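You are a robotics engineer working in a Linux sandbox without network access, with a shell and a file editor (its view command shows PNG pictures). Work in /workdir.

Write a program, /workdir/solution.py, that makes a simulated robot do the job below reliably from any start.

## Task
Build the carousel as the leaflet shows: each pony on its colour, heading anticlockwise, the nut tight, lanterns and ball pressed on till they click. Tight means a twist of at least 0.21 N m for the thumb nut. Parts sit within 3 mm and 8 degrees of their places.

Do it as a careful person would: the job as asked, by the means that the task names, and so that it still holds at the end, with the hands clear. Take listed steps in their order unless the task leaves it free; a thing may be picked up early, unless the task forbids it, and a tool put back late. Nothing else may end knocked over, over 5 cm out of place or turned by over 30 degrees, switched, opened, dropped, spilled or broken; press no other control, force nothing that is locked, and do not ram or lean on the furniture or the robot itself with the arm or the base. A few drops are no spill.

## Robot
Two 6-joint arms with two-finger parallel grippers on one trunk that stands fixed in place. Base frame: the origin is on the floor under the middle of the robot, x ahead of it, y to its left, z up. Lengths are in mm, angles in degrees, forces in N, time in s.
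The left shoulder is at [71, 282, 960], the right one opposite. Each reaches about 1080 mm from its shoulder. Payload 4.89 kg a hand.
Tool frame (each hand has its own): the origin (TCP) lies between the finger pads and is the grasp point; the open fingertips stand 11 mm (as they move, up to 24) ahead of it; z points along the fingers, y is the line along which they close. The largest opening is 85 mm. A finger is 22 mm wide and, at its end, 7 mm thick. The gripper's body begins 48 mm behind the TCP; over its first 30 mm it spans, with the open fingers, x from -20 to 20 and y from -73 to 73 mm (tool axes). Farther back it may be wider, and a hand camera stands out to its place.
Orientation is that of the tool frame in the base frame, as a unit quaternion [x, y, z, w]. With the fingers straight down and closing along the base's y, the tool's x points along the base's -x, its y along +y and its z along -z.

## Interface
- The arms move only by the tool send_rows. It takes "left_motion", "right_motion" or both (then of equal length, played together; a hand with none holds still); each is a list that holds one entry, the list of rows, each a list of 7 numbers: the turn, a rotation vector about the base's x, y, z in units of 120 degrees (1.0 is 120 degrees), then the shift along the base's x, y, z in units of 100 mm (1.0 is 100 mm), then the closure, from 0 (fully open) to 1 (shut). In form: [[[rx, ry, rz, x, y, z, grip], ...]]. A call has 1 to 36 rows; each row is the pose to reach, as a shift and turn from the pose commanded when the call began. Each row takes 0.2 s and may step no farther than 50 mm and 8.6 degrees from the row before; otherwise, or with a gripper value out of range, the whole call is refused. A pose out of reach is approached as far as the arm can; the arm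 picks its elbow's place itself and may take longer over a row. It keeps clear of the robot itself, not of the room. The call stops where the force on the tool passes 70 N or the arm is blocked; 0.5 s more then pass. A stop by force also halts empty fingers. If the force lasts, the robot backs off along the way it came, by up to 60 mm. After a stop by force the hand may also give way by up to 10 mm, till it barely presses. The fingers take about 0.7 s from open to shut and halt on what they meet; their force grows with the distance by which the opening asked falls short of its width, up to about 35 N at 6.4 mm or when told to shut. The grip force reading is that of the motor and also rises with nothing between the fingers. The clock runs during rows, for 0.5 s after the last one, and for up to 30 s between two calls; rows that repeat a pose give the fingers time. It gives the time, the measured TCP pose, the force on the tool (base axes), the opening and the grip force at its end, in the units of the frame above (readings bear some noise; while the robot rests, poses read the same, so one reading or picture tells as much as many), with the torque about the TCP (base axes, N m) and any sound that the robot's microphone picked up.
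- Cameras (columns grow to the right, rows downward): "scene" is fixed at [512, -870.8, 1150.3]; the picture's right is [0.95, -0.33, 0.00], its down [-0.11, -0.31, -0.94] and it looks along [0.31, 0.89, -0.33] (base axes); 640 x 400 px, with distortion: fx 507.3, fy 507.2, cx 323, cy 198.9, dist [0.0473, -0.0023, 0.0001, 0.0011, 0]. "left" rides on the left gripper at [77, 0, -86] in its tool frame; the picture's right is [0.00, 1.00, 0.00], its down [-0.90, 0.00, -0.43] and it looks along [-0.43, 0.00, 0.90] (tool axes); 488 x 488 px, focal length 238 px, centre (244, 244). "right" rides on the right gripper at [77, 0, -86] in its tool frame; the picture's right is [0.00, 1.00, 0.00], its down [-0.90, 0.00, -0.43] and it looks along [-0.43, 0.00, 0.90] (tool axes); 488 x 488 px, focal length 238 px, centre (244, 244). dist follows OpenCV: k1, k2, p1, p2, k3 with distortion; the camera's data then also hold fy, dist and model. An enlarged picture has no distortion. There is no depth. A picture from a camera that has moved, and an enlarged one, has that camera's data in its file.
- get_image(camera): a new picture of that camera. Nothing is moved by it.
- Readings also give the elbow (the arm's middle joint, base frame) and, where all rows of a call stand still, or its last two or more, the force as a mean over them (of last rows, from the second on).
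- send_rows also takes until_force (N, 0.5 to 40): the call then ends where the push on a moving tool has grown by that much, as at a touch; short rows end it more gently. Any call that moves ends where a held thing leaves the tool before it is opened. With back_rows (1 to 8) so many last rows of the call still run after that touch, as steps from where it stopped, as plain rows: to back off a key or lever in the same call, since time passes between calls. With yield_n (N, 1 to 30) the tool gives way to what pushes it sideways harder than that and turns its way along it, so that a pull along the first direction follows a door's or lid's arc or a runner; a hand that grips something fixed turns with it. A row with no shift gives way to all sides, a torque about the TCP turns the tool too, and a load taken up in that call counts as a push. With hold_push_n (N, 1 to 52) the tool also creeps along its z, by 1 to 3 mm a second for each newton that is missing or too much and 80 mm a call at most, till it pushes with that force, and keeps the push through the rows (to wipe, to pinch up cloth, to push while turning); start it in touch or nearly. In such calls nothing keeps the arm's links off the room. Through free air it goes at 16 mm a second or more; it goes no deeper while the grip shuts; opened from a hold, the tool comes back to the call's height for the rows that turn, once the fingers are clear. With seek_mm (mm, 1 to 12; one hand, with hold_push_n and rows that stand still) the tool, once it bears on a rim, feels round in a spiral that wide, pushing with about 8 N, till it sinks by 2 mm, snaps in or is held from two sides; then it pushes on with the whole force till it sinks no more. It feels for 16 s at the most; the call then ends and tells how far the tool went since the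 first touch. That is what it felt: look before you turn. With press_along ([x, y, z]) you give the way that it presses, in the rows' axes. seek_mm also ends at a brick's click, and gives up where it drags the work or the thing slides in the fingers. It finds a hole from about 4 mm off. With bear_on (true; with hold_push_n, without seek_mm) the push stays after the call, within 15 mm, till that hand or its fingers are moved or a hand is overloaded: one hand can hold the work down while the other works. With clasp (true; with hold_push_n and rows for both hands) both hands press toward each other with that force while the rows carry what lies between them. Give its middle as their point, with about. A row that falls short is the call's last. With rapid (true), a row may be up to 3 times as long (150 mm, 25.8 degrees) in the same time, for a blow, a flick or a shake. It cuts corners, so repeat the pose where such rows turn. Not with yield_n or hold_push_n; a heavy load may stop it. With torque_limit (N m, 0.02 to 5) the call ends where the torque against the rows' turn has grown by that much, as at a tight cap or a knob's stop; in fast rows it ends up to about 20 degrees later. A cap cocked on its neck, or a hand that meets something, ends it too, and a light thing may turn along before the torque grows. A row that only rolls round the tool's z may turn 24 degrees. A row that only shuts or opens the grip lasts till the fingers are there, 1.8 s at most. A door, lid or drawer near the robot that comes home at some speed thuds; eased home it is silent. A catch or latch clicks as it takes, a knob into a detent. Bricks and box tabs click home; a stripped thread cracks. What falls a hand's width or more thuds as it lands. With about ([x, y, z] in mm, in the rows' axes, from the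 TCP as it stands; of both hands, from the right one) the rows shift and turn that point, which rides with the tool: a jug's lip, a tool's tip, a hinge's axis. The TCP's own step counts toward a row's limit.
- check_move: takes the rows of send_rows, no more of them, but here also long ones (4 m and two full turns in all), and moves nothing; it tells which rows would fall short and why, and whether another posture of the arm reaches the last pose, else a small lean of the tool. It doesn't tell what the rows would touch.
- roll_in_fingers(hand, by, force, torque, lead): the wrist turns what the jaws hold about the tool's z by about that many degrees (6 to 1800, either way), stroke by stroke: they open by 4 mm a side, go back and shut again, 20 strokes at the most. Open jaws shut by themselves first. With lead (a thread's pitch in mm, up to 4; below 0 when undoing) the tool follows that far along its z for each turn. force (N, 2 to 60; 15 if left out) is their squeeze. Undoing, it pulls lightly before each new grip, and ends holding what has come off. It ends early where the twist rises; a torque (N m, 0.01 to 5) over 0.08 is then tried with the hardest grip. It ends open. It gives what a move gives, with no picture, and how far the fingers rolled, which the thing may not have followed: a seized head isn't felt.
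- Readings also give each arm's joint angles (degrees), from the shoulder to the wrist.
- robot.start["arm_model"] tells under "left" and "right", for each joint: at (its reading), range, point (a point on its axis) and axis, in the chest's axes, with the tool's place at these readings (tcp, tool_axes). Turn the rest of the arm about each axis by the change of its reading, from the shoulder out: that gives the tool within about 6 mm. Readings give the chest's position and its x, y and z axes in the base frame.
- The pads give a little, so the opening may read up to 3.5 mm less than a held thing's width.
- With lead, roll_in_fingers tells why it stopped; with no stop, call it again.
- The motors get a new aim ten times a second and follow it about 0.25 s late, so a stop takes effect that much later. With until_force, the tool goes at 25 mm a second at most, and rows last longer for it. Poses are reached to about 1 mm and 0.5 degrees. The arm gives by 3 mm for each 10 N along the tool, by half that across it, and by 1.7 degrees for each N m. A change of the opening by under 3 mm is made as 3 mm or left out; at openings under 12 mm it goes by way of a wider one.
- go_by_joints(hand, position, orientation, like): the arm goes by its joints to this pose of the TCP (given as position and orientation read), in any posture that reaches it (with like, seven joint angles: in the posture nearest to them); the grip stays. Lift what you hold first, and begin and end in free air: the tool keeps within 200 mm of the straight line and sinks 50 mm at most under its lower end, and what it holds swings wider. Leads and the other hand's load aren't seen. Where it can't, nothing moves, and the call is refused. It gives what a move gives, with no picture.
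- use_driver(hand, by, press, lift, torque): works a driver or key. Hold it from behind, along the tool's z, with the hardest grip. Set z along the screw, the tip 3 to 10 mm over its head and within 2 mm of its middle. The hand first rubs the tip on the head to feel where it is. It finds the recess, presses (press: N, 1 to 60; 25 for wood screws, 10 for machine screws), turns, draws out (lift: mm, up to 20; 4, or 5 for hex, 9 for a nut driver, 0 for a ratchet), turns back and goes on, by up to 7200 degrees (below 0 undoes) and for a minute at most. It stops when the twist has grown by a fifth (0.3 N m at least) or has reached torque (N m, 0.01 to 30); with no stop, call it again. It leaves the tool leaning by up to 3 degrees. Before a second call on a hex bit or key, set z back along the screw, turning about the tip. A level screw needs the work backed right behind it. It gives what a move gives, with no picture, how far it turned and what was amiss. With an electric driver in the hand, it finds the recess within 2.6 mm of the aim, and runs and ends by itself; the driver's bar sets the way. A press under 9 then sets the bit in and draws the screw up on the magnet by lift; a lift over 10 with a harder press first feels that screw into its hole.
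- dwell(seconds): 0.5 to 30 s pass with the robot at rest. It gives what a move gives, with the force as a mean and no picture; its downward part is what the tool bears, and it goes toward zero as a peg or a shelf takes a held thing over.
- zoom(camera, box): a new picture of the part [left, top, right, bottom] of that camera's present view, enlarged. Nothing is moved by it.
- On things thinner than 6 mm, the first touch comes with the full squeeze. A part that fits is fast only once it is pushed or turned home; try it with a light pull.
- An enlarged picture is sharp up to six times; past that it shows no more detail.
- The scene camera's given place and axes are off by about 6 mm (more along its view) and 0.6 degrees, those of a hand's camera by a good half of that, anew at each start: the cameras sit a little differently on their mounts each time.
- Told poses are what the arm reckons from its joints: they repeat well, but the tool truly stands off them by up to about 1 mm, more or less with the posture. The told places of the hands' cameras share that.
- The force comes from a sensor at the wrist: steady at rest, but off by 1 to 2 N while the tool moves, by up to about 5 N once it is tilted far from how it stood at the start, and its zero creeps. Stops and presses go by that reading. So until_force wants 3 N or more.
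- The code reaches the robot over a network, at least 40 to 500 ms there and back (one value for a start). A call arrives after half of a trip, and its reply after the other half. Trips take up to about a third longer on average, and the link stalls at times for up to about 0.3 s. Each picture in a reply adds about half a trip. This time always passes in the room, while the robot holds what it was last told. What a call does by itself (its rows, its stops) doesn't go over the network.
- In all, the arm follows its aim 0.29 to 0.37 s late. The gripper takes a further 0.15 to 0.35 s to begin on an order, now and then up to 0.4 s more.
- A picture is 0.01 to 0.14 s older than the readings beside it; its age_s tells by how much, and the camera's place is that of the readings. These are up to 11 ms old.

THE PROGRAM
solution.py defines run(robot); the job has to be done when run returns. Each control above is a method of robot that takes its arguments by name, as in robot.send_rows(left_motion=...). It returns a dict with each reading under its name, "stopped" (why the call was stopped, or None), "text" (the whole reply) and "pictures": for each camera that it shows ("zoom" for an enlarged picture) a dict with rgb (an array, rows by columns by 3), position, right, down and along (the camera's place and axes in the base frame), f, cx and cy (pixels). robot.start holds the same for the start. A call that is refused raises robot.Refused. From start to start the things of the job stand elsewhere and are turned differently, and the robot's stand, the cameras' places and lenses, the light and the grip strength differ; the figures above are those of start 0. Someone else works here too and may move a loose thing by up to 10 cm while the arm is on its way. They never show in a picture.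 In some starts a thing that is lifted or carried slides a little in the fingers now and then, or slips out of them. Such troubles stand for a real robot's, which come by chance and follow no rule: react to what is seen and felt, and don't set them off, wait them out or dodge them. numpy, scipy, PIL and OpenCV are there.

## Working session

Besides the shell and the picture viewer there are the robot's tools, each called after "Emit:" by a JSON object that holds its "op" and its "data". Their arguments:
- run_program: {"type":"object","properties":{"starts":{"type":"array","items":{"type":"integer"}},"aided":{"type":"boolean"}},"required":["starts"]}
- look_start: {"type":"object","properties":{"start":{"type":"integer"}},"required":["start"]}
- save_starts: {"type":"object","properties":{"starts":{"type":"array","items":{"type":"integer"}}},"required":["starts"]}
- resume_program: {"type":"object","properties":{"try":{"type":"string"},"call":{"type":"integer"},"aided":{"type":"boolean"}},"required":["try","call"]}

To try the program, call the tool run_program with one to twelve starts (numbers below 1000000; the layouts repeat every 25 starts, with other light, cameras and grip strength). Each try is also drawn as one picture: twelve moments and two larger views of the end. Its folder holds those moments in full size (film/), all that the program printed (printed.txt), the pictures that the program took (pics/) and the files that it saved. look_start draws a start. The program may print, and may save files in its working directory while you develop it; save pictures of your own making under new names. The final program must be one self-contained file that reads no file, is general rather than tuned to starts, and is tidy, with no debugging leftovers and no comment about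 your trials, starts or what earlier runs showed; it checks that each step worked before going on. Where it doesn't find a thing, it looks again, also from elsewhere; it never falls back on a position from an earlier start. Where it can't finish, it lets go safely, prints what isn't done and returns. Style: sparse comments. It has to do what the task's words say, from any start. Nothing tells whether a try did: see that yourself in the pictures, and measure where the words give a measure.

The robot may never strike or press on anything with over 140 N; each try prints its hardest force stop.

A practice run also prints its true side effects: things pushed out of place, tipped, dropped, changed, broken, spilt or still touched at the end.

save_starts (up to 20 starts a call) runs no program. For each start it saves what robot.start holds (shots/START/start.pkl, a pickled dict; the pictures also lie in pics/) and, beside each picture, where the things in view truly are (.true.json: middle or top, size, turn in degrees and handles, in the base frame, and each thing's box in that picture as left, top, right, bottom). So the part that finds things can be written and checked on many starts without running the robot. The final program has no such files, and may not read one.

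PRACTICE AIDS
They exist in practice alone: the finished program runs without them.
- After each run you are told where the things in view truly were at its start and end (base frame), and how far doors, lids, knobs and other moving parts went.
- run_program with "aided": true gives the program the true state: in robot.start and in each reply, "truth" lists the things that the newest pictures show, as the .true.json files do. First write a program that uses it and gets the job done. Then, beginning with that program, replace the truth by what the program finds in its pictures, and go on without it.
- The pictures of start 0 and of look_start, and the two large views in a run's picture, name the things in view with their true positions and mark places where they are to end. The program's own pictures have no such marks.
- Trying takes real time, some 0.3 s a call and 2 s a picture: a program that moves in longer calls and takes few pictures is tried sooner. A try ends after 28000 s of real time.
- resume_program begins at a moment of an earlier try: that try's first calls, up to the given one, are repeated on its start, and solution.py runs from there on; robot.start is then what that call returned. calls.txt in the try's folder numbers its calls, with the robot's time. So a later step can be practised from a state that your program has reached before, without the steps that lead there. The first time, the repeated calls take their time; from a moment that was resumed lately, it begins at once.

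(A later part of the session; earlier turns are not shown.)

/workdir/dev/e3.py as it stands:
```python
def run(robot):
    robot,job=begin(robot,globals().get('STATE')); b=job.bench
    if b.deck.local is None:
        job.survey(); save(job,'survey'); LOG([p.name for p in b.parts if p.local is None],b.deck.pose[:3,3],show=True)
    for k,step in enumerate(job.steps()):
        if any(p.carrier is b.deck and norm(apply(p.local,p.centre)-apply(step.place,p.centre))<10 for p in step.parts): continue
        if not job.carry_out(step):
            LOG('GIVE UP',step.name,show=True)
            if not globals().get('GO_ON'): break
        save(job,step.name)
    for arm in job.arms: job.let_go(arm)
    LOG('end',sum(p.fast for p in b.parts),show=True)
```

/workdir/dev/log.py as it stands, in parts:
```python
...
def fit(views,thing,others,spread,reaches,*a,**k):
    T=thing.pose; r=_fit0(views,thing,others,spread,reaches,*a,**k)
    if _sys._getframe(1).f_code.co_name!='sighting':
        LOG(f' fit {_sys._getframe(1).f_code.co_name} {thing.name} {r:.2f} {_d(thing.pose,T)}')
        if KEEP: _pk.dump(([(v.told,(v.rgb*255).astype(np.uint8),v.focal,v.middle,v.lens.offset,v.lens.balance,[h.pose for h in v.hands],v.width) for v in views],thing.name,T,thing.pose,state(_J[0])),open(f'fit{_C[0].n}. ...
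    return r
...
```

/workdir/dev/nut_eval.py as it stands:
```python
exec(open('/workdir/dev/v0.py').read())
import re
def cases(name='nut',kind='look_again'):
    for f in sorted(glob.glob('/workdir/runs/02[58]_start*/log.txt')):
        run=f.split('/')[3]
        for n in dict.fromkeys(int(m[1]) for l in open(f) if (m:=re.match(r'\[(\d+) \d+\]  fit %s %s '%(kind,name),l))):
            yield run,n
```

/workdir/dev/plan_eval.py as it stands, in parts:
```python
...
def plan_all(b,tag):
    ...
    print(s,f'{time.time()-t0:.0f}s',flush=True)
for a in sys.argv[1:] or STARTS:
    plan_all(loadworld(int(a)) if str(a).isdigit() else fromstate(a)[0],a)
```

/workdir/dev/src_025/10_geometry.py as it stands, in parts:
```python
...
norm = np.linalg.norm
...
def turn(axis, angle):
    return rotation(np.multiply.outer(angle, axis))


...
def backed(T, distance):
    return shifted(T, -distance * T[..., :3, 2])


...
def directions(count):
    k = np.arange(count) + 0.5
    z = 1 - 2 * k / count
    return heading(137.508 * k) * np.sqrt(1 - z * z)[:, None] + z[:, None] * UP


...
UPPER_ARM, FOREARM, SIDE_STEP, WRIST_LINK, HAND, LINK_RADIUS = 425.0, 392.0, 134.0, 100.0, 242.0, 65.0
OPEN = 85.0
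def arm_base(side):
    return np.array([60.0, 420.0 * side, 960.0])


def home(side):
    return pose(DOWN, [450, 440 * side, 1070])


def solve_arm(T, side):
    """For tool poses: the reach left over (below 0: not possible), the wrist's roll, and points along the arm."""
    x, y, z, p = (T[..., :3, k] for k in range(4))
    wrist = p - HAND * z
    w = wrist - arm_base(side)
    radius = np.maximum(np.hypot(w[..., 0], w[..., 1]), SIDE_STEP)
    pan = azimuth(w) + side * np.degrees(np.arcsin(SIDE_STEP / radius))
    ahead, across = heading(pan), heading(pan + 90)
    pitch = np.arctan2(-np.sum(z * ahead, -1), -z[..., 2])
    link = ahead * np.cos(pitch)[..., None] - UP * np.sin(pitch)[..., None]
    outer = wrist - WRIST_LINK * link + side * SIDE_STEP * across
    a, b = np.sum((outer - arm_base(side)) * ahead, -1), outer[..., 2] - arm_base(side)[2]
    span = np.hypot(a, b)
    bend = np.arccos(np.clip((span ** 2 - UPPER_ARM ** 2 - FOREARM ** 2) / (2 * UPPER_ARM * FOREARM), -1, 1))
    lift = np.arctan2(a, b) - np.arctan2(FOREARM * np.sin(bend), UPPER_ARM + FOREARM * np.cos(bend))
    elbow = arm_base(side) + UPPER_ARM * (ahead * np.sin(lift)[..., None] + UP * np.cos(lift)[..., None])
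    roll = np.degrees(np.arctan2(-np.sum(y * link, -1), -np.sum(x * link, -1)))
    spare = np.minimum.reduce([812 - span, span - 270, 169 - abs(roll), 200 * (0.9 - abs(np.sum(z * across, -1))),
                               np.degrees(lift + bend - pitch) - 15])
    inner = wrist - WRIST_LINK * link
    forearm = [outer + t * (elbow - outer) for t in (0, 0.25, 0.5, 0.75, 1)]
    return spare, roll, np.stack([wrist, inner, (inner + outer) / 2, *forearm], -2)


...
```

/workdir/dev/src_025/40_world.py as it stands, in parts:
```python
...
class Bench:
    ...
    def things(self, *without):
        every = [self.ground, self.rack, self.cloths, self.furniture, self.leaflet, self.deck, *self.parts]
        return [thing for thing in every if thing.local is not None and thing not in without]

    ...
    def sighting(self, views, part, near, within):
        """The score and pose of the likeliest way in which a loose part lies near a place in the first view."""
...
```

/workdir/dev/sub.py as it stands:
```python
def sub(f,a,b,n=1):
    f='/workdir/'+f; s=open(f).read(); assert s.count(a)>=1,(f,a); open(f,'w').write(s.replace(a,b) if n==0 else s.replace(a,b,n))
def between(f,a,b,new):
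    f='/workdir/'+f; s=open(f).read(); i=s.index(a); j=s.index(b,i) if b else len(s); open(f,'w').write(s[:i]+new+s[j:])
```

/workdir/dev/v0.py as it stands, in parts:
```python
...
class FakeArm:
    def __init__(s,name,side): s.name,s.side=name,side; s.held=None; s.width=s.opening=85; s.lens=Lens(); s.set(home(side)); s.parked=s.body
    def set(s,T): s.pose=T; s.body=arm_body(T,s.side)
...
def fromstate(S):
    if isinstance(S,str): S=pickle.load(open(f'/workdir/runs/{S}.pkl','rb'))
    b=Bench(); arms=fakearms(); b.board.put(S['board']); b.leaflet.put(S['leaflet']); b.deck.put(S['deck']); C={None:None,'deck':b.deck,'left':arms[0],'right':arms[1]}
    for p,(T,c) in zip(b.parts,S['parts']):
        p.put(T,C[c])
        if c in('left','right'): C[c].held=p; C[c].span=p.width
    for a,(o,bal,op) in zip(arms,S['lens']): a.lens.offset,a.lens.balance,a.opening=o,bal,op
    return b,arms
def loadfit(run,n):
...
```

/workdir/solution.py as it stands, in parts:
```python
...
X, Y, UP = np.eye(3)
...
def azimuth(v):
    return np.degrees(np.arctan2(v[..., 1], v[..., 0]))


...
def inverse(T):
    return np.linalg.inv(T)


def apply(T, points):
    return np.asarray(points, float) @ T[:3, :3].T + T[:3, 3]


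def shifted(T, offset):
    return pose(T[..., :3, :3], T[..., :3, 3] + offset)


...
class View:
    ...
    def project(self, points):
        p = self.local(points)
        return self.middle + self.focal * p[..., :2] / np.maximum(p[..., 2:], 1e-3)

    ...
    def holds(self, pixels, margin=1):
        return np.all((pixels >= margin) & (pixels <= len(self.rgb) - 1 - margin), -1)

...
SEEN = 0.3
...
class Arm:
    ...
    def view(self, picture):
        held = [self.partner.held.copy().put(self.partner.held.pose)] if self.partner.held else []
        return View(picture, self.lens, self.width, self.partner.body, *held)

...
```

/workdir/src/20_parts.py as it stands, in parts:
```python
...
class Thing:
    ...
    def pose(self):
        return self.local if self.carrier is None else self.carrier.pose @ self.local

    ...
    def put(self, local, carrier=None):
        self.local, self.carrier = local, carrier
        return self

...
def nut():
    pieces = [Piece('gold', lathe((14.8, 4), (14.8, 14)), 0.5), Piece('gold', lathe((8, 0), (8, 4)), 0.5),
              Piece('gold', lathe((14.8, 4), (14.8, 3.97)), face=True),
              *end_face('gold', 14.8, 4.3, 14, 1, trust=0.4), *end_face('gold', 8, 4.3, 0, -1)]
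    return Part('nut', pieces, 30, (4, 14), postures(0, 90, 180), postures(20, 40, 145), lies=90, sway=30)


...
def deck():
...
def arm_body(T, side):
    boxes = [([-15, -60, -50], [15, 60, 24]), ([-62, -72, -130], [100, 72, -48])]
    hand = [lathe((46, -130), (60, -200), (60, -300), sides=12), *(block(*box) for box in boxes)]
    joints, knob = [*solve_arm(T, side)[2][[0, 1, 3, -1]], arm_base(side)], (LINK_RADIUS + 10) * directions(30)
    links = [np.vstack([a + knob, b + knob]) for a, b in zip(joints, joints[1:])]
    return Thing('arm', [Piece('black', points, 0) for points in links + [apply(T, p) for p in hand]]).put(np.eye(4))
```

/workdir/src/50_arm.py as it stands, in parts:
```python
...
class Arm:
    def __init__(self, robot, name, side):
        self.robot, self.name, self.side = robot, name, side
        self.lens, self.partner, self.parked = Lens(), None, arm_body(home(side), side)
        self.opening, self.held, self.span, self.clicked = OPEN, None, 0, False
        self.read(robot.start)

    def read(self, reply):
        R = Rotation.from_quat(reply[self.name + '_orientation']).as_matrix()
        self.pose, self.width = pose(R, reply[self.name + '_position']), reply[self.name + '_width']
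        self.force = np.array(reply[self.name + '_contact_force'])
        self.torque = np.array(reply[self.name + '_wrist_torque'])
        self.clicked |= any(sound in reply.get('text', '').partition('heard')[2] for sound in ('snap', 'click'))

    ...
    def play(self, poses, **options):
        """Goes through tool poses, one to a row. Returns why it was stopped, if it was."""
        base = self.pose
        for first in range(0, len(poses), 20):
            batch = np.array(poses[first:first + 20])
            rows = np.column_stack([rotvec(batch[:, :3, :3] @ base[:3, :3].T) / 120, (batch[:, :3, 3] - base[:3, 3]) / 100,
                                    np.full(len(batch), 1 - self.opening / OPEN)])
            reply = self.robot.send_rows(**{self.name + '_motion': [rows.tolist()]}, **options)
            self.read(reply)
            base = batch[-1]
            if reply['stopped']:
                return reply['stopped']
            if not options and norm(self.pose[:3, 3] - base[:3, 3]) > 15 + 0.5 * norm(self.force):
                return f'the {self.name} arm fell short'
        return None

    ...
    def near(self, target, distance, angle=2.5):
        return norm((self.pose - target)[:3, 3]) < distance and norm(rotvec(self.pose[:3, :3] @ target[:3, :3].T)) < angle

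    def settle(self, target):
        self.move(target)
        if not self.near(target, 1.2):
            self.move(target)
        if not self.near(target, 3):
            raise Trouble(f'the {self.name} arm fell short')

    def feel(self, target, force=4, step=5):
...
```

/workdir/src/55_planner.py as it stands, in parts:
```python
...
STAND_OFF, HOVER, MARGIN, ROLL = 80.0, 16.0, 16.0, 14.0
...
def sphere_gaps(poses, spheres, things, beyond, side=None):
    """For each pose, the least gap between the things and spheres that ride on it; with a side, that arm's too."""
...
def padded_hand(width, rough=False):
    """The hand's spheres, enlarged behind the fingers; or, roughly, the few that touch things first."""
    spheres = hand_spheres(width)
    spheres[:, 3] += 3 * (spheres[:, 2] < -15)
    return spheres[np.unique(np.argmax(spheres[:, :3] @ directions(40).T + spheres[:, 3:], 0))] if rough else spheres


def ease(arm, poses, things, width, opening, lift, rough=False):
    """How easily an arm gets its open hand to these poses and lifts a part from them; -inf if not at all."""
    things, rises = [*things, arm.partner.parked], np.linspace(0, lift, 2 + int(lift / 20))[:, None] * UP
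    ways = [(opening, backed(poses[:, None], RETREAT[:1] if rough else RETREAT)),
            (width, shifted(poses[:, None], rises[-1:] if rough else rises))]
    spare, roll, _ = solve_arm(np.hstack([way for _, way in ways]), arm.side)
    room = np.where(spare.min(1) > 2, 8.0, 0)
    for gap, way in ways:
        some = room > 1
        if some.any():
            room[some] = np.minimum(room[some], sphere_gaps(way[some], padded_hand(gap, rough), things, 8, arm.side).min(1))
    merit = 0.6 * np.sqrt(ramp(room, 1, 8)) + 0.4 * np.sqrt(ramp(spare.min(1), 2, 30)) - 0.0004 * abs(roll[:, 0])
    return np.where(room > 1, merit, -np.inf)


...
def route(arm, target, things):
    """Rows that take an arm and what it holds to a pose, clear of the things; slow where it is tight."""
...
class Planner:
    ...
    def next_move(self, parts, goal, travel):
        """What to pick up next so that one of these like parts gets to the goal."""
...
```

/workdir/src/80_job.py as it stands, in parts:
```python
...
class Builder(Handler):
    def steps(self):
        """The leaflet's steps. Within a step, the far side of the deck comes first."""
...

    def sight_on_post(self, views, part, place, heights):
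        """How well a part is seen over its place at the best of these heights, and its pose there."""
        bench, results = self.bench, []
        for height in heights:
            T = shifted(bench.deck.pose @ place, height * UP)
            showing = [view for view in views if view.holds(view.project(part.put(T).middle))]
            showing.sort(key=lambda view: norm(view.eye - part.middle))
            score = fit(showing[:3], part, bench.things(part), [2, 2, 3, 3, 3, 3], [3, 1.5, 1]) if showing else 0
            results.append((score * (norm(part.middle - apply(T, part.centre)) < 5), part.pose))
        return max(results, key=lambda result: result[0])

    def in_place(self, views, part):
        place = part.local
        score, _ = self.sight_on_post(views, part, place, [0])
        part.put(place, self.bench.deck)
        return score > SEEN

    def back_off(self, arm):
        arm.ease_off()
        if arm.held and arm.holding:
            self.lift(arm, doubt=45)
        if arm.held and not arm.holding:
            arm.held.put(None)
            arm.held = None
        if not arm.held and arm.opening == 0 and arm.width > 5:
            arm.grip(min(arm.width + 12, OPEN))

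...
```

```bash
cd /workdir && OMP_NUM_THREADS=1 python3 - <<'E'
exec(open('/workdir/dev/v0.py').read())
S=pickle.load(open('shots/0/start.pkl','rb')); m=S['arm_model']
print(str(m['left'])[:1300])
E
grep -h -A1 "short by 13.0" runs/02[58]_start*/log.txt | cut -c1-220; ls runs/028_start134/state*.pkl | head -12 | tr '\n' ' '
```

```text
{'at': [-4.38, 8.02, 0.0, 95.25, 103.29, 89.99, -4.38], 'range': [[-170.0, 170.0], [-95.0, 112.0], [0.0, 0.0], [2.0, 164.0], [-66.0, 273.0], [-170.0, 170.0], [-175.0, 175.0]], 'point': [[60.0, 420.0, 0.0], [70.5, 282.4, 0.0], [70.5, 282.4, 0.0], [119.7, 417.6, 420.8], [500.1, 446.7, 330.8], [509.8, 320.1, 330.8], [609.5, 327.7, 230.8]], 'axis': [[0.0, 0.0, -1.0], [-0.0764, 0.9971, 0.0], [0.0, 0.0, 0.0], [-0.0764, 0.9971, 0.0], [0.0764, -0.9971, 0.0], [0.9971, 0.0764, 0.0002], [-0.0002, 0.0001, 1.0]], 'slides': [False, False, False, False, False, False, False], 'tcp': [609.6, 327.7, 88.8], 'tool_axes': [[-1.0, 0.0, -0.0002], [0.0, 1.0, -0.0001], [0.0002, -0.0001, -1.0]]}
[203 434]    !! left hand out of reach, approached as far as the arm can: row 19 (row 19: joint 4 at its end (1 is at the shoulder); short by 13.0 mm and 4.0 degrees)
[204 437]   l play 29  at [560.4 264.1 803.7] err [-1.2 -3.6 14.8] f [0.5 0.8 1.9] w 30.4 
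runs/028_start134/state110.pkl runs/028_start134/state134.pkl runs/028_start134/state154.pkl runs/028_start134/state173.pkl runs/028_start134/state193.pkl runs/028_start134/state211.pkl runs/028_start134/state307.pkl runs/028_start134/state325.pkl runs/028_start134/state360.pkl runs/028_start134/state380.pkl runs/028_start134/state406.pkl runs/028_start134/state426.pkl 
```

```bash
cd /workdir && OMP_NUM_THREADS=1 python3 - <<'E'
exec(open('/workdir/dev/v0.py').read())
b,arms=fromstate('028_start134/state211'); P=Planner(b,arms); job=Builder.__new__(Builder); job.bench=b
step=[s for s in job.steps() if s.name=='lantern 4'][0]
parts=[p for p in b.lanterns if p.carrier is None]; print([p.middle for p in parts])
plan=P.next_move(parts,b.deck.pose@step.place,step.travel); arm=plan.arm; print(arm.name,plan.merit,plan.pick)
arm.width=arm.opening=30
rows=route(arm,backed(plan.pick,80),b.things())
def segs(T,side):
    J=solve_arm(T,side)[2]; pts=[T[:3,3],T[:3,3]-90*T[:3,2],J[0],J[1],J[3],J[-1],arm_base(side)]
    return [np.linspace(a,b_,12) for a,b_ in zip(pts,pts[1:])]
N=['fing','hand','wl','side','fore','upper']
L=segs(home(1),1)
for T in rows[-9:]:
    R=segs(T,-1); d=[(norm(r[:,None]-l[None],axis=2).min(),N[i],N[j]) for i,r in enumerate(R) for j,l in enumerate(L)]
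    print(T[:3,3],[(round(x[0]),x[1],x[2]) for x in sorted(d)[:3]],sphere_gaps(T[None],padded_hand(30),[arms[0].parked],100,-1))
E
```

```text
[array([437.1 , 100.18, 757.88]), array([427.28, 215.38, 758.61]), array([542.99, 372.72, 748.49])]
right 2.3174900485714 [[  0.33  -0.76   0.56 415.78]
 [ -0.38  -0.65  -0.66 228.89]
 [  0.86  -0.    -0.51 774.86]
 [  0.     0.     0.     1.  ]]
[394.06  71.2  889.51] [(293, 'hand', 'fing'), (293, 'wl', 'fing'), (307, 'hand', 'hand')] [100.]
[390.49 103.83 877.99] [(268, 'hand', 'fing'), (268, 'wl', 'fing'), (289, 'hand', 'hand')] [98.49]
[386.52 140.09 865.19] [(247, 'hand', 'fing'), (247, 'wl', 'fing'), (262, 'hand', 'upper')] [85.3]
[382.55 176.34 852.39] [(229, 'hand', 'upper'), (229, 'wl', 'upper'), (234, 'hand', 'fing')] [86.44]
[378.59 212.6  839.59] [(202, 'wl', 'upper'), (202, 'hand', 'upper'), (217, 'side', 'upper')] [64.55]
[374.62 248.86 826.78] [(179, 'wl', 'upper'), (184, 'hand', 'upper'), (186, 'side', 'upper')] [45.34]
[371.05 281.49 815.26] [(161, 'wl', 'upper'), (163, 'side', 'upper'), (178, 'hand', 'upper')] [27.13]
[371.05 281.49 815.26] [(161, 'wl', 'upper'), (163, 'side', 'upper'), (178, 'hand', 'upper')] [27.13]
[371.05 281.49 815.26] [(161, 'wl', 'upper'), (163, 'side', 'upper'), (178, 'hand', 'upper')] [27.13]
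```

```bash
cd /workdir && python3 - <<'E'
exec(open('dev/sub.py').read())
sub('src/10_geometry.py',"""                               np.degrees(lift + bend - pitch) - 15])""","""                               125 - abs(np.degrees(lift + bend - pitch) - 140)])""")
between('src/20_parts.py',"    joints, knob = [*solve_arm","    links = [np.vstack","""    wrist, inner, _, outer, *_, elbow = solve_arm(T, side)[2]
    joints = [wrist, inner, outer, elbow, elbow + inner - outer, arm_base(side) + inner - outer, arm_base(side)]
    knob = (LINK_RADIUS + 10) * directions(30)
""")
sub('src/50_arm.py',"self.opening, self.held, self.span, self.clicked = OPEN, None, 0, False","self.opening, self.held, self.span, self.clicked, self.missed = OPEN, None, 0, False, []")
sub('src/50_arm.py',"""                return f'the {self.name} arm fell short'
        return None""","""                self.missed.append(poses[-1])
                return f'the {self.name} arm fell short'
        return None""")
sub('src/50_arm.py',"""        if not self.near(target, 3):
            raise""","""        if not self.near(target, 3):
            self.missed.append(target)
            raise""")
sub('src/55_planner.py',"""    return np.where(room > 1, merit, -np.inf)
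""","""    for T in arm.missed:
        merit -= 0.5 * (norm(poses[:, :3, 3] - T[:3, 3], axis=1) < STAND_OFF + 30) * (poses[:, :3, 2] @ T[:3, 2] > 0.95)
    return np.where(room > 1, merit, -np.inf)
""")
sub('dev/v0.py',"s.held=None; s.width","s.held=None; s.missed=[]; s.width")
E
grep STATE runs/028_start135/log.txt | tail -2
OMP_NUM_THREADS=1 python3 - <<'E'
exec(open('/workdir/dev/plan_eval.py').read().split('for a in sys.argv')[0])
b,arms=fromstate('028_start134/state211'); R=np.array([[0.33,-0.76,0.56],[-0.38,-0.65,-0.66],[0.86,0,-0.51]]); R=Rotation.from_matrix(R).as_matrix()
for p in [382.55,176.34,852.39],[378.59,212.6,839.59],[371.05,281.49,815.26],[392,261,821]: print(p,sphere_gaps(pose(R,p)[None],padded_hand(30),[arms[0].parked],100,-1))
plan_all(b,'134')
for xy,z in ((668,-113.5),765),((622,-231),754),((760,-150),765),((900,-200),765),((700,300),765),((900,330),765),((600,50),754):
    b,arms=fromstate('028_start135/state509'); b.nut.put(pose(turn(X,180),[*xy,z])); plan_all(b,f'135 flipped {xy}')
E
```

```text
[486 1147] STATE canopy
[508 1199] STATE collar
[382.55, 176.34, 852.39] [-13.64]
[378.59, 212.6, 839.59] [-27.61]
[371.05, 281.49, 815.26] [-12.05]
[392, 261, 821] [-3.04]
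134 deck [767. -26.]:  la:r2.3b70 la:r2.2b-56 la[la 2.3 30/16]:r2.3b56 ye:r3.4b0 gr:l3.4b0 bl:r3.4b-7 or:r3.4b0 pi:l3.5b0 pu:l3.5b0 ca:r3.2b-42 co:r2.4b0 nu:r3.0b0 ba:r3.1b0 31sTraceback (most recent call last):
  File "<stdin>", line 6, in <module>
  File "<string>", line 112, in fromstate
FileNotFoundError: [Errno 2] No such file or directory: '/workdir/runs/028_start135/state509.pkl'
```

```bash
cd /workdir && OMP_NUM_THREADS=1 timeout 570 python3 - <<'E'
exec(open('/workdir/dev/plan_eval.py').read().split('for a in sys.argv')[0])
for xy,z in ((668,-113.5),765),((622,-231),754),((760,-150),765),((900,-200),765),((700,300),765),((900,330),765),((600,50),754):
    b,arms=fromstate('028_start135/state508'); b.nut.put(pose(turn(X,180),[*xy,z])); plan_all(b,f'135 flipped {xy}')
E
```

```text
135 flipped (668, -113.5) deck [785. 106.]:  nu[nu 2.5 44/30]:l3.2b21 ba:r3.1b-70 9s
135 flipped (622, -231) deck [785. 106.]:  nu[nu 2.5 44/30]:l3.2b21 ba:r3.1b-70 8s
135 flipped (760, -150) deck [785. 106.]:  nu[nu 2.2 44/30]:r3.1b-70(19s) ba:r3.1b-70 20s
135 flipped (900, -200) deck [785. 106.]:  nu[nu 2.1 44/30]:r3.1b-70(17s) ba:r3.1b-70 19s
135 flipped (700, 300) deck [785. 106.]:  nu[nu 2.2 44/30]:r3.1b-70(18s) ba:r3.1b-70 19s
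135 flipped (900, 330) deck [785. 106.]:  nu[nu 2.0 44/30]:r3.1b-70(18s) ba:r3.1b-70 20s
135 flipped (600, 50) deck [785. 106.]:  nu[nu 2.5 44/30]:l3.2b21 ba:r3.1b-70 9s
```

```bash
cd /workdir && OMP_NUM_THREADS=1 python3 - <<'E'
exec(open('/workdir/dev/nut_eval.py').read())
out=[]
for run,n in cases('ball'):
    v,th,others,T0,b=loadfit(run,n); T=th.pose
    s=[fit([v],th.put(P),others,[4,4,4,4,4,8],[4,2.5,1.5,1],floor=b.heights,least=.5) for P in (T,T@th.flip)]
    th.put(T); sc,S=b.sighting([v],th,th.middle,18)
    print(run,n,f'up {T[2,2]:.2f}: {s[0]:.2f} flipped {s[1]:.2f} sighting {sc:.2f}',S is not None and round(S[2,2],2))
E
awk '/STATE/{n++} /canopy/{f=1} f' runs/028_start130/log.txt | grep -E "canopy|stopped|heard|released|fit_deck" | grep -v "fit look_in_hand" | cut -c1-170 | head -50
```

```text
025_start111 844 up 1.00: 0.73 flipped 0.23 sighting 0.76 1.0
025_start112 588 up 0.21: 0.75 flipped 0.23 sighting 0.80 0.19
025_start114 629 up 1.00: 0.75 flipped 0.24 sighting 0.78 1.0
025_start115 803 up 0.16: 0.72 flipped 0.24 sighting 0.76 0.21
025_start118 1038 up 0.27: 0.75 flipped 0.23 sighting 0.80 0.3
025_start120 669 up 0.23: 0.80 flipped 0.25 sighting 0.79 0.22
025_start121 579 up 0.21: 0.77 flipped 0.22 sighting 0.81 0.2
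025_start125 776 up 0.24: 0.75 flipped 0.18 sighting 0.77 0.24
025_start129 641 up -1.00: 0.76 flipped 0.19 sighting 0.04 -0.64
025_start129 659 up 0.13: 0.80 flipped 0.24 sighting 0.76 0.19
028_start126 674 up 0.19: 0.74 flipped 0.26 sighting 0.78 0.2
028_start127 584 up 0.22: 0.78 flipped 0.20 sighting 0.77 0.22
028_start128 570 up 1.00: 0.75 flipped 0.25 sighting 0.76 1.0
028_start130 1001 up 0.16: 0.72 flipped 0.25 sighting 0.74 0.21
028_start131 634 up 0.23: 0.76 flipped 0.20 sighting 0.77 0.23
028_start132 541 up -0.50: 0.81 flipped 0.26 sighting 0.79 -0.49
028_start133 509 up 1.00: 0.81 flipped 0.21 sighting 0.83 1.0
028_start134 652 up 0.22: 0.63 flipped 0.38 sighting 0.28 0.23
028_start138 623 up 0.27: 0.74 flipped 0.24 sighting 0.72 0.22
028_start141 667 up 0.51: 0.82 flipped 0.27 sighting 0.79 0.53
028_start147 594 up 0.20: 0.74 flipped 0.21 sighting 0.79 0.22
[693 1362]  sighting canopy 0.91 (array([ 874.9, -431.2,  773.4]), array([0., 0., 1.]))
[693 1362]  fit look_again canopy 0.91 [0.3 0.9 0.1] [-0.1 -0.1 -0.1]
[699 1371] PICK canopy right merit 3.29 open 47/33  ok True lean -7 tcp [-5.3  2.1 49.7]
[700 1374]   r play 21  at [ 827.3 -270.6  946.5] err [  22.8 -209.1  -90.3] f [-1.4  0.4 -0.4] w 0.0 stopped in row 7 (right hand): the held thing left the tool; the com
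[707 1381]  fit fit_deck carousel 0.64 [ 0.5 -2.3 -1.1] [-0.3 -0.2 -0.1]
[740 1409]  fit sight_on_post canopy 0.07 [0.9 0.9 2.2] [-0.1 -1.7  1. ]
[740 1409]  fit sight_on_post canopy 0.05 [-0.7  1.4 -2.4] [0.7 1.7 1.3]
[740 1409]  fit sight_on_post canopy 0.05 [-0.1 -1.5  0.4] [-0.7 -0.3 -0.7]
[740 1409]  fit sight_on_post canopy 0.06 [-0.4 -0.9 -1.5] [-1.8 -0.2 -0.1]
[740 1409]  fit sight_on_post canopy 0.08 [ 0.3 -1.2  1.7] [ 1.2 -2.  -0. ]
[740 1409]  fit sight_on_post canopy 0.06 [ 0.2 -1.   1.5] [ 0.3 -1.9 -0.8]
[740 1409]  fit sight_on_post canopy 0.05 [-0.1 -2.6  0.2] [-1.5 -0.  -1. ]
[740 1409]  fit sight_on_post canopy 0.04 [-0.1  1.1 -0.8] [0.6 0.3 0.4]
[740 1409]  fit sight_on_post canopy 0.04 [-1.6  0.2  0.8] [-0.4 -0.3 -1. ]
[740 1409]  fit sight_on_post canopy 0.05 [ 1.3 -0.1 -0.4] [ 0.2 -1.   0.5]
[740 1409]  fit sight_on_post canopy 0.04 [-0.5 -0.8 -0.6] [-0.   0.4 -0.6]
[740 1409]  fit sight_on_post canopy 0.04 [1.6 0.7 0.3] [-0.8 -0.9  0.6]
[740 1409]  fit sight_on_post canopy 0.04 [-1.1  0.8  0.9] [0.3 1.2 0. ]
[740 1409]  fit sight_on_post canopy 0.04 [ 0.2  0.2 -1.2] [0.9 0.3 1. ]
[740 1409]  fit sight_on_post canopy 0.04 [ 0.3  0.1 -0.7] [ 0.3  0.2 -0.4]
[743 1418]  sighting canopy 0.92 (array([ 849.4, -336.6,  773.1]), array([-0.,  0.,  1.]))
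[743 1418]  fit look_again canopy 0.92 [ 0.3  0.7 -0.8] [ 0.2 -0.2 -0. ]
[749 1427] PICK canopy right merit 3.29 open 47/33  ok True lean -7 tcp [-4.7  2.2 50. ]
[753 1437]  fit fit_deck carousel 0.68 [-0.8  0.4  0.1] [-0.  -0.1  0.2]
[755 1440]   r play 46 {'until_force': 4} at [ 806.1  -63.3 1020. ] err [ 0.4  0.3 83.9] f [-2.5  0.9 -0.1] w 32.8 stopped in row 5 (right hand): the force on the tool ch
[758 1455]  INSERT canopy h -0.2 click False
[760 1459]  released
[761 1459]  fit sight_on_post canopy 0.28 [-0.   2.2 -1.9] [-0.1 -0.1  1.4]
[767 1467]  fit fit_deck carousel 0.50 [ 0.1 -0.5 -1.6] [-0.3 -0.1 -0.2]
[799 1493]  fit sight_on_post canopy 0.29 [-0.3  2.2 -1.4] [-0.2  0.   2.8]
[799 1493]  fit sight_on_post canopy 0.10 [ 1.7  3.  -0.5] [ 1.5 -0.2  2.4]
[799 1493]  fit sight_on_post canopy 0.09 [ 0.3  0.6 -2.3] [-0.6  1.8 -0.4]
[799 1493]  fit sight_on_post canopy 0.10 [ 0.1  1.  -0.4] [-0.2  1.9  1.5]
[799 1493]  fit sight_on_post canopy 0.10 [-1.4  1.2  0.4] [1.  0.7 0.8]
[799 1493]  fit sight_on_post canopy 0.09 [0.1 1.3 0.4] [ 0.2 -0.   1.4]
[799 1493]  fit sight_on_post canopy 0.08 [-0.1  1.   0.5] [ 2.4 -0.2  1.6]
[799 1493]  fit sight_on_post canopy 0.08 [1.  0.1 0.5] [1.  0.5 1.6]
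[799 1493]  fit sight_on_post canopy 0.06 [-0.   1.3  1. ] [ 2.  -1.2  2.3]
[799 1493]  fit sight_on_post canopy 0.07 [ 0.1 -0.2 -0.6] [0.9 0.1 1.4]
[799 1493]  fit sight_on_post canopy 0.07 [ 0.2 -1.2  0.1] [ 0.7 -0.9  0.3]
[799 1493]  fit sight_on_post canopy 0.09 [-1.3 -0.4  0.4] [1.2 0.4 1. ]
[799 1493]  fit sight_on_post canopy 0.12 [-0.7  0.1 -0.2] [ 0.2 -2.  -0.3]
[799 1493]  fit sight_on_post canopy 0.13 [0.  1.5 1.4] [ 0.8 -2.1  0.6]
[799 1493]  fit sight_on_post canopy 0.76 [-0.5  1.9 -6.7] [-0.4  0.1 -3. ]
[799 1493]  fit sight_on_post canopy 0.80 [-0.4  2.3 -1.2] [-0.3  0.1 -2.9]
[802 1503]  sighting canopy 0.13 (array([1019.7,    0.7,  786.4]), array([ 0.1, -0.2,  1. ]))
[802 1503]  fit look_again canopy 0.88 [0.4 0.9 0.2] [ 0.3 -0.2 -0.1]
[808 1516] PICK canopy right merit 3.24 open 47/33  ok True lean -42 tcp [-7.5 -2.6 54. ]
[812 1522]  fit fit_deck carousel 0.68 [-1.3  0.6 -0. ] [-0.  -0.1  0.3]
[814 1525]   r play 46 {'until_force': 4} at [ 803.7  -64.6 1024.7] err [-0.1 -0.1 84.5] f [-1.7  1.5 -0.7] w 31.6 stopped in row 5 (right hand): the force on the tool ch
```

```bash
cd /workdir && python3 - <<'E'
exec(open('dev/sub.py').read())
between('src/80_job.py',"    def sight_on_post","    def back_off",'''    def sight_on_post(self, views, part, place, heights):
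        """How well a part is seen over its place at the best of these heights, and its pose there."""
        bench, results = self.bench, []
        spin, reaches = (15, [16, 12, 7, 3, 1.5, 1]) if part is bench.canopy else (3, [3, 1.5, 1])
        for height in heights:
            T = shifted(bench.deck.pose @ place, height * UP)
            showing = [view for view in views if view.holds(view.project(part.put(T).middle))]
            showing.sort(key=lambda view: norm(view.eye - part.middle))
            score = fit(showing[:3], part, bench.things(part), [2, 2, 3, 3, 3, spin], reaches) if showing else 0
            results.append((score * (norm(part.middle - apply(T, part.centre)) < 5), part.pose))
        return max(results, key=lambda result: result[0])

    def in_place(self, views, part):
        """Whether a mounted part is seen in its place. The canopy may have spun on the rod."""
        bench, place = self.bench, part.local
        score, T = self.sight_on_post(views, part, place, [0])
        if part is bench.canopy and score > SEEN:
            place = pose(turn(UP, azimuth((inverse(bench.deck.pose) @ T)[:3, 0])), place[:3, 3])
        part.put(place, bench.deck)
        return score > SEEN

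''')
E
OMP_NUM_THREADS=1 python3 - <<'E'
exec(open('/workdir/dev/nut_eval.py').read())
k=0
for run,n in cases('canopy','sight_on_post'):
    try: v,th,others,T0,b=loadfit(run,n)
    except Exception: continue
    s=''
    for a in 0,8,-14,20,-25,30:
        sc=fit([v],th.put(T0@pose(turn(UP,a))),others,[2,2,3,3,3,15],[16,12,7,3,1.5,1]); s+=f' {sc:.2f}/{norm(th.middle-apply(T0,th.centre)):.1f}'
    print(run,n,s); k+=1
    if k>13: break
E
./res.sh 028_start135 508 dev/e3.py; sed -i "s/'n': 508/'n': 519/" solution.py; sed -n '517,521p' runs/028_start135/calls.txt
```

```text
025_start111 701  0.81/2.2 0.81/2.2 0.81/2.2 0.81/2.2 0.81/2.2 0.31/2.3
025_start112 469  0.76/3.1 0.76/3.1 0.76/3.1 0.76/3.1 0.76/3.1 0.33/3.1
025_start114 481  0.86/3.7 0.86/3.7 0.86/3.7 0.86/3.7 0.86/3.7 0.11/3.2
025_start115 546  0.78/2.3 0.78/2.3 0.78/2.3 0.78/2.3 0.78/2.3 0.21/2.0
025_start118 527  0.88/1.4 0.88/1.4 0.88/1.4 0.88/1.4 0.88/1.4 0.87/1.4
025_start120 480  0.89/1.9 0.89/1.9 0.89/1.9 0.89/1.9 0.89/1.9 0.23/1.7
025_start121 447  0.81/2.7 0.81/2.7 0.81/2.7 0.81/2.7 0.81/2.7 0.27/2.7
025_start125 575  0.80/2.1 0.80/2.2 0.79/2.1 0.80/2.2 0.80/2.1 0.24/2.2
025_start129 478  0.87/1.9 0.87/1.9 0.87/1.9 0.87/1.9 0.87/1.9 0.13/0.8
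025_start144 701  0.90/3.4 0.90/3.4 0.90/3.4 0.90/3.4 0.91/3.4 0.47/2.2
028_start126 597  0.83/2.4 0.83/2.4 0.83/2.4 0.83/2.4 0.83/2.4 0.19/2.2
028_start127 496  0.76/2.3 0.76/2.3 0.77/2.3 0.77/2.3 0.77/2.2 0.10/4.3
028_start128 479  0.89/3.0 0.89/3.0 0.89/3.0 0.89/3.0 0.89/3.0 0.17/2.9
028_start130 761  0.88/2.9 0.88/2.9 0.88/2.9 0.88/2.9 0.88/2.9 0.88/2.9
517 1217.8 s zoom
518 1220.5 s send_rows
519 1221.8 s send_rows
520 1225.3 s send_rows
521 1225.7 s zoom
```

```bash
cd /workdir && ls && cat build.sh res.sh && wc -l src/*.py
```

```text
build.sh
dev
pics
res.sh
runs
shots
solution.py
src
start0
tab.py
tab2.py
#!/bin/sh
# build.sh [extra files...]  -> solution.py
cd /workdir
python3 - "$@" <<'P'
import sys,glob
parts=[open(f).read().strip('\n') for f in sorted(glob.glob('src/*.py'))+sys.argv[1:]]
open('solution.py','w').write('\n\n\n'.join(parts)+'\n')
P
#!/bin/sh
# res.sh RUN CALL extra.py : build a solution that resumes with the saved state
python3 - "$1" "$2" <<'P'
import sys,base64
d=open(f'/workdir/runs/{sys.argv[1]}/state{sys.argv[2]}.pkl','rb').read()
open('/tmp/state.py','w').write(f"STATE=_pk.loads(_b64.b64decode({base64.b64encode(d)!r}))\n")
P
cd /workdir; ./build.sh dev/log.py /tmp/state.py $3
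  192 src/10_geometry.py
  226 src/20_parts.py
  302 src/30_vision.py
  155 src/40_world.py
  123 src/50_arm.py
  328 src/55_planner.py
  166 src/60_survey.py
  142 src/70_handling.py
  265 src/80_job.py
 1899 total
```

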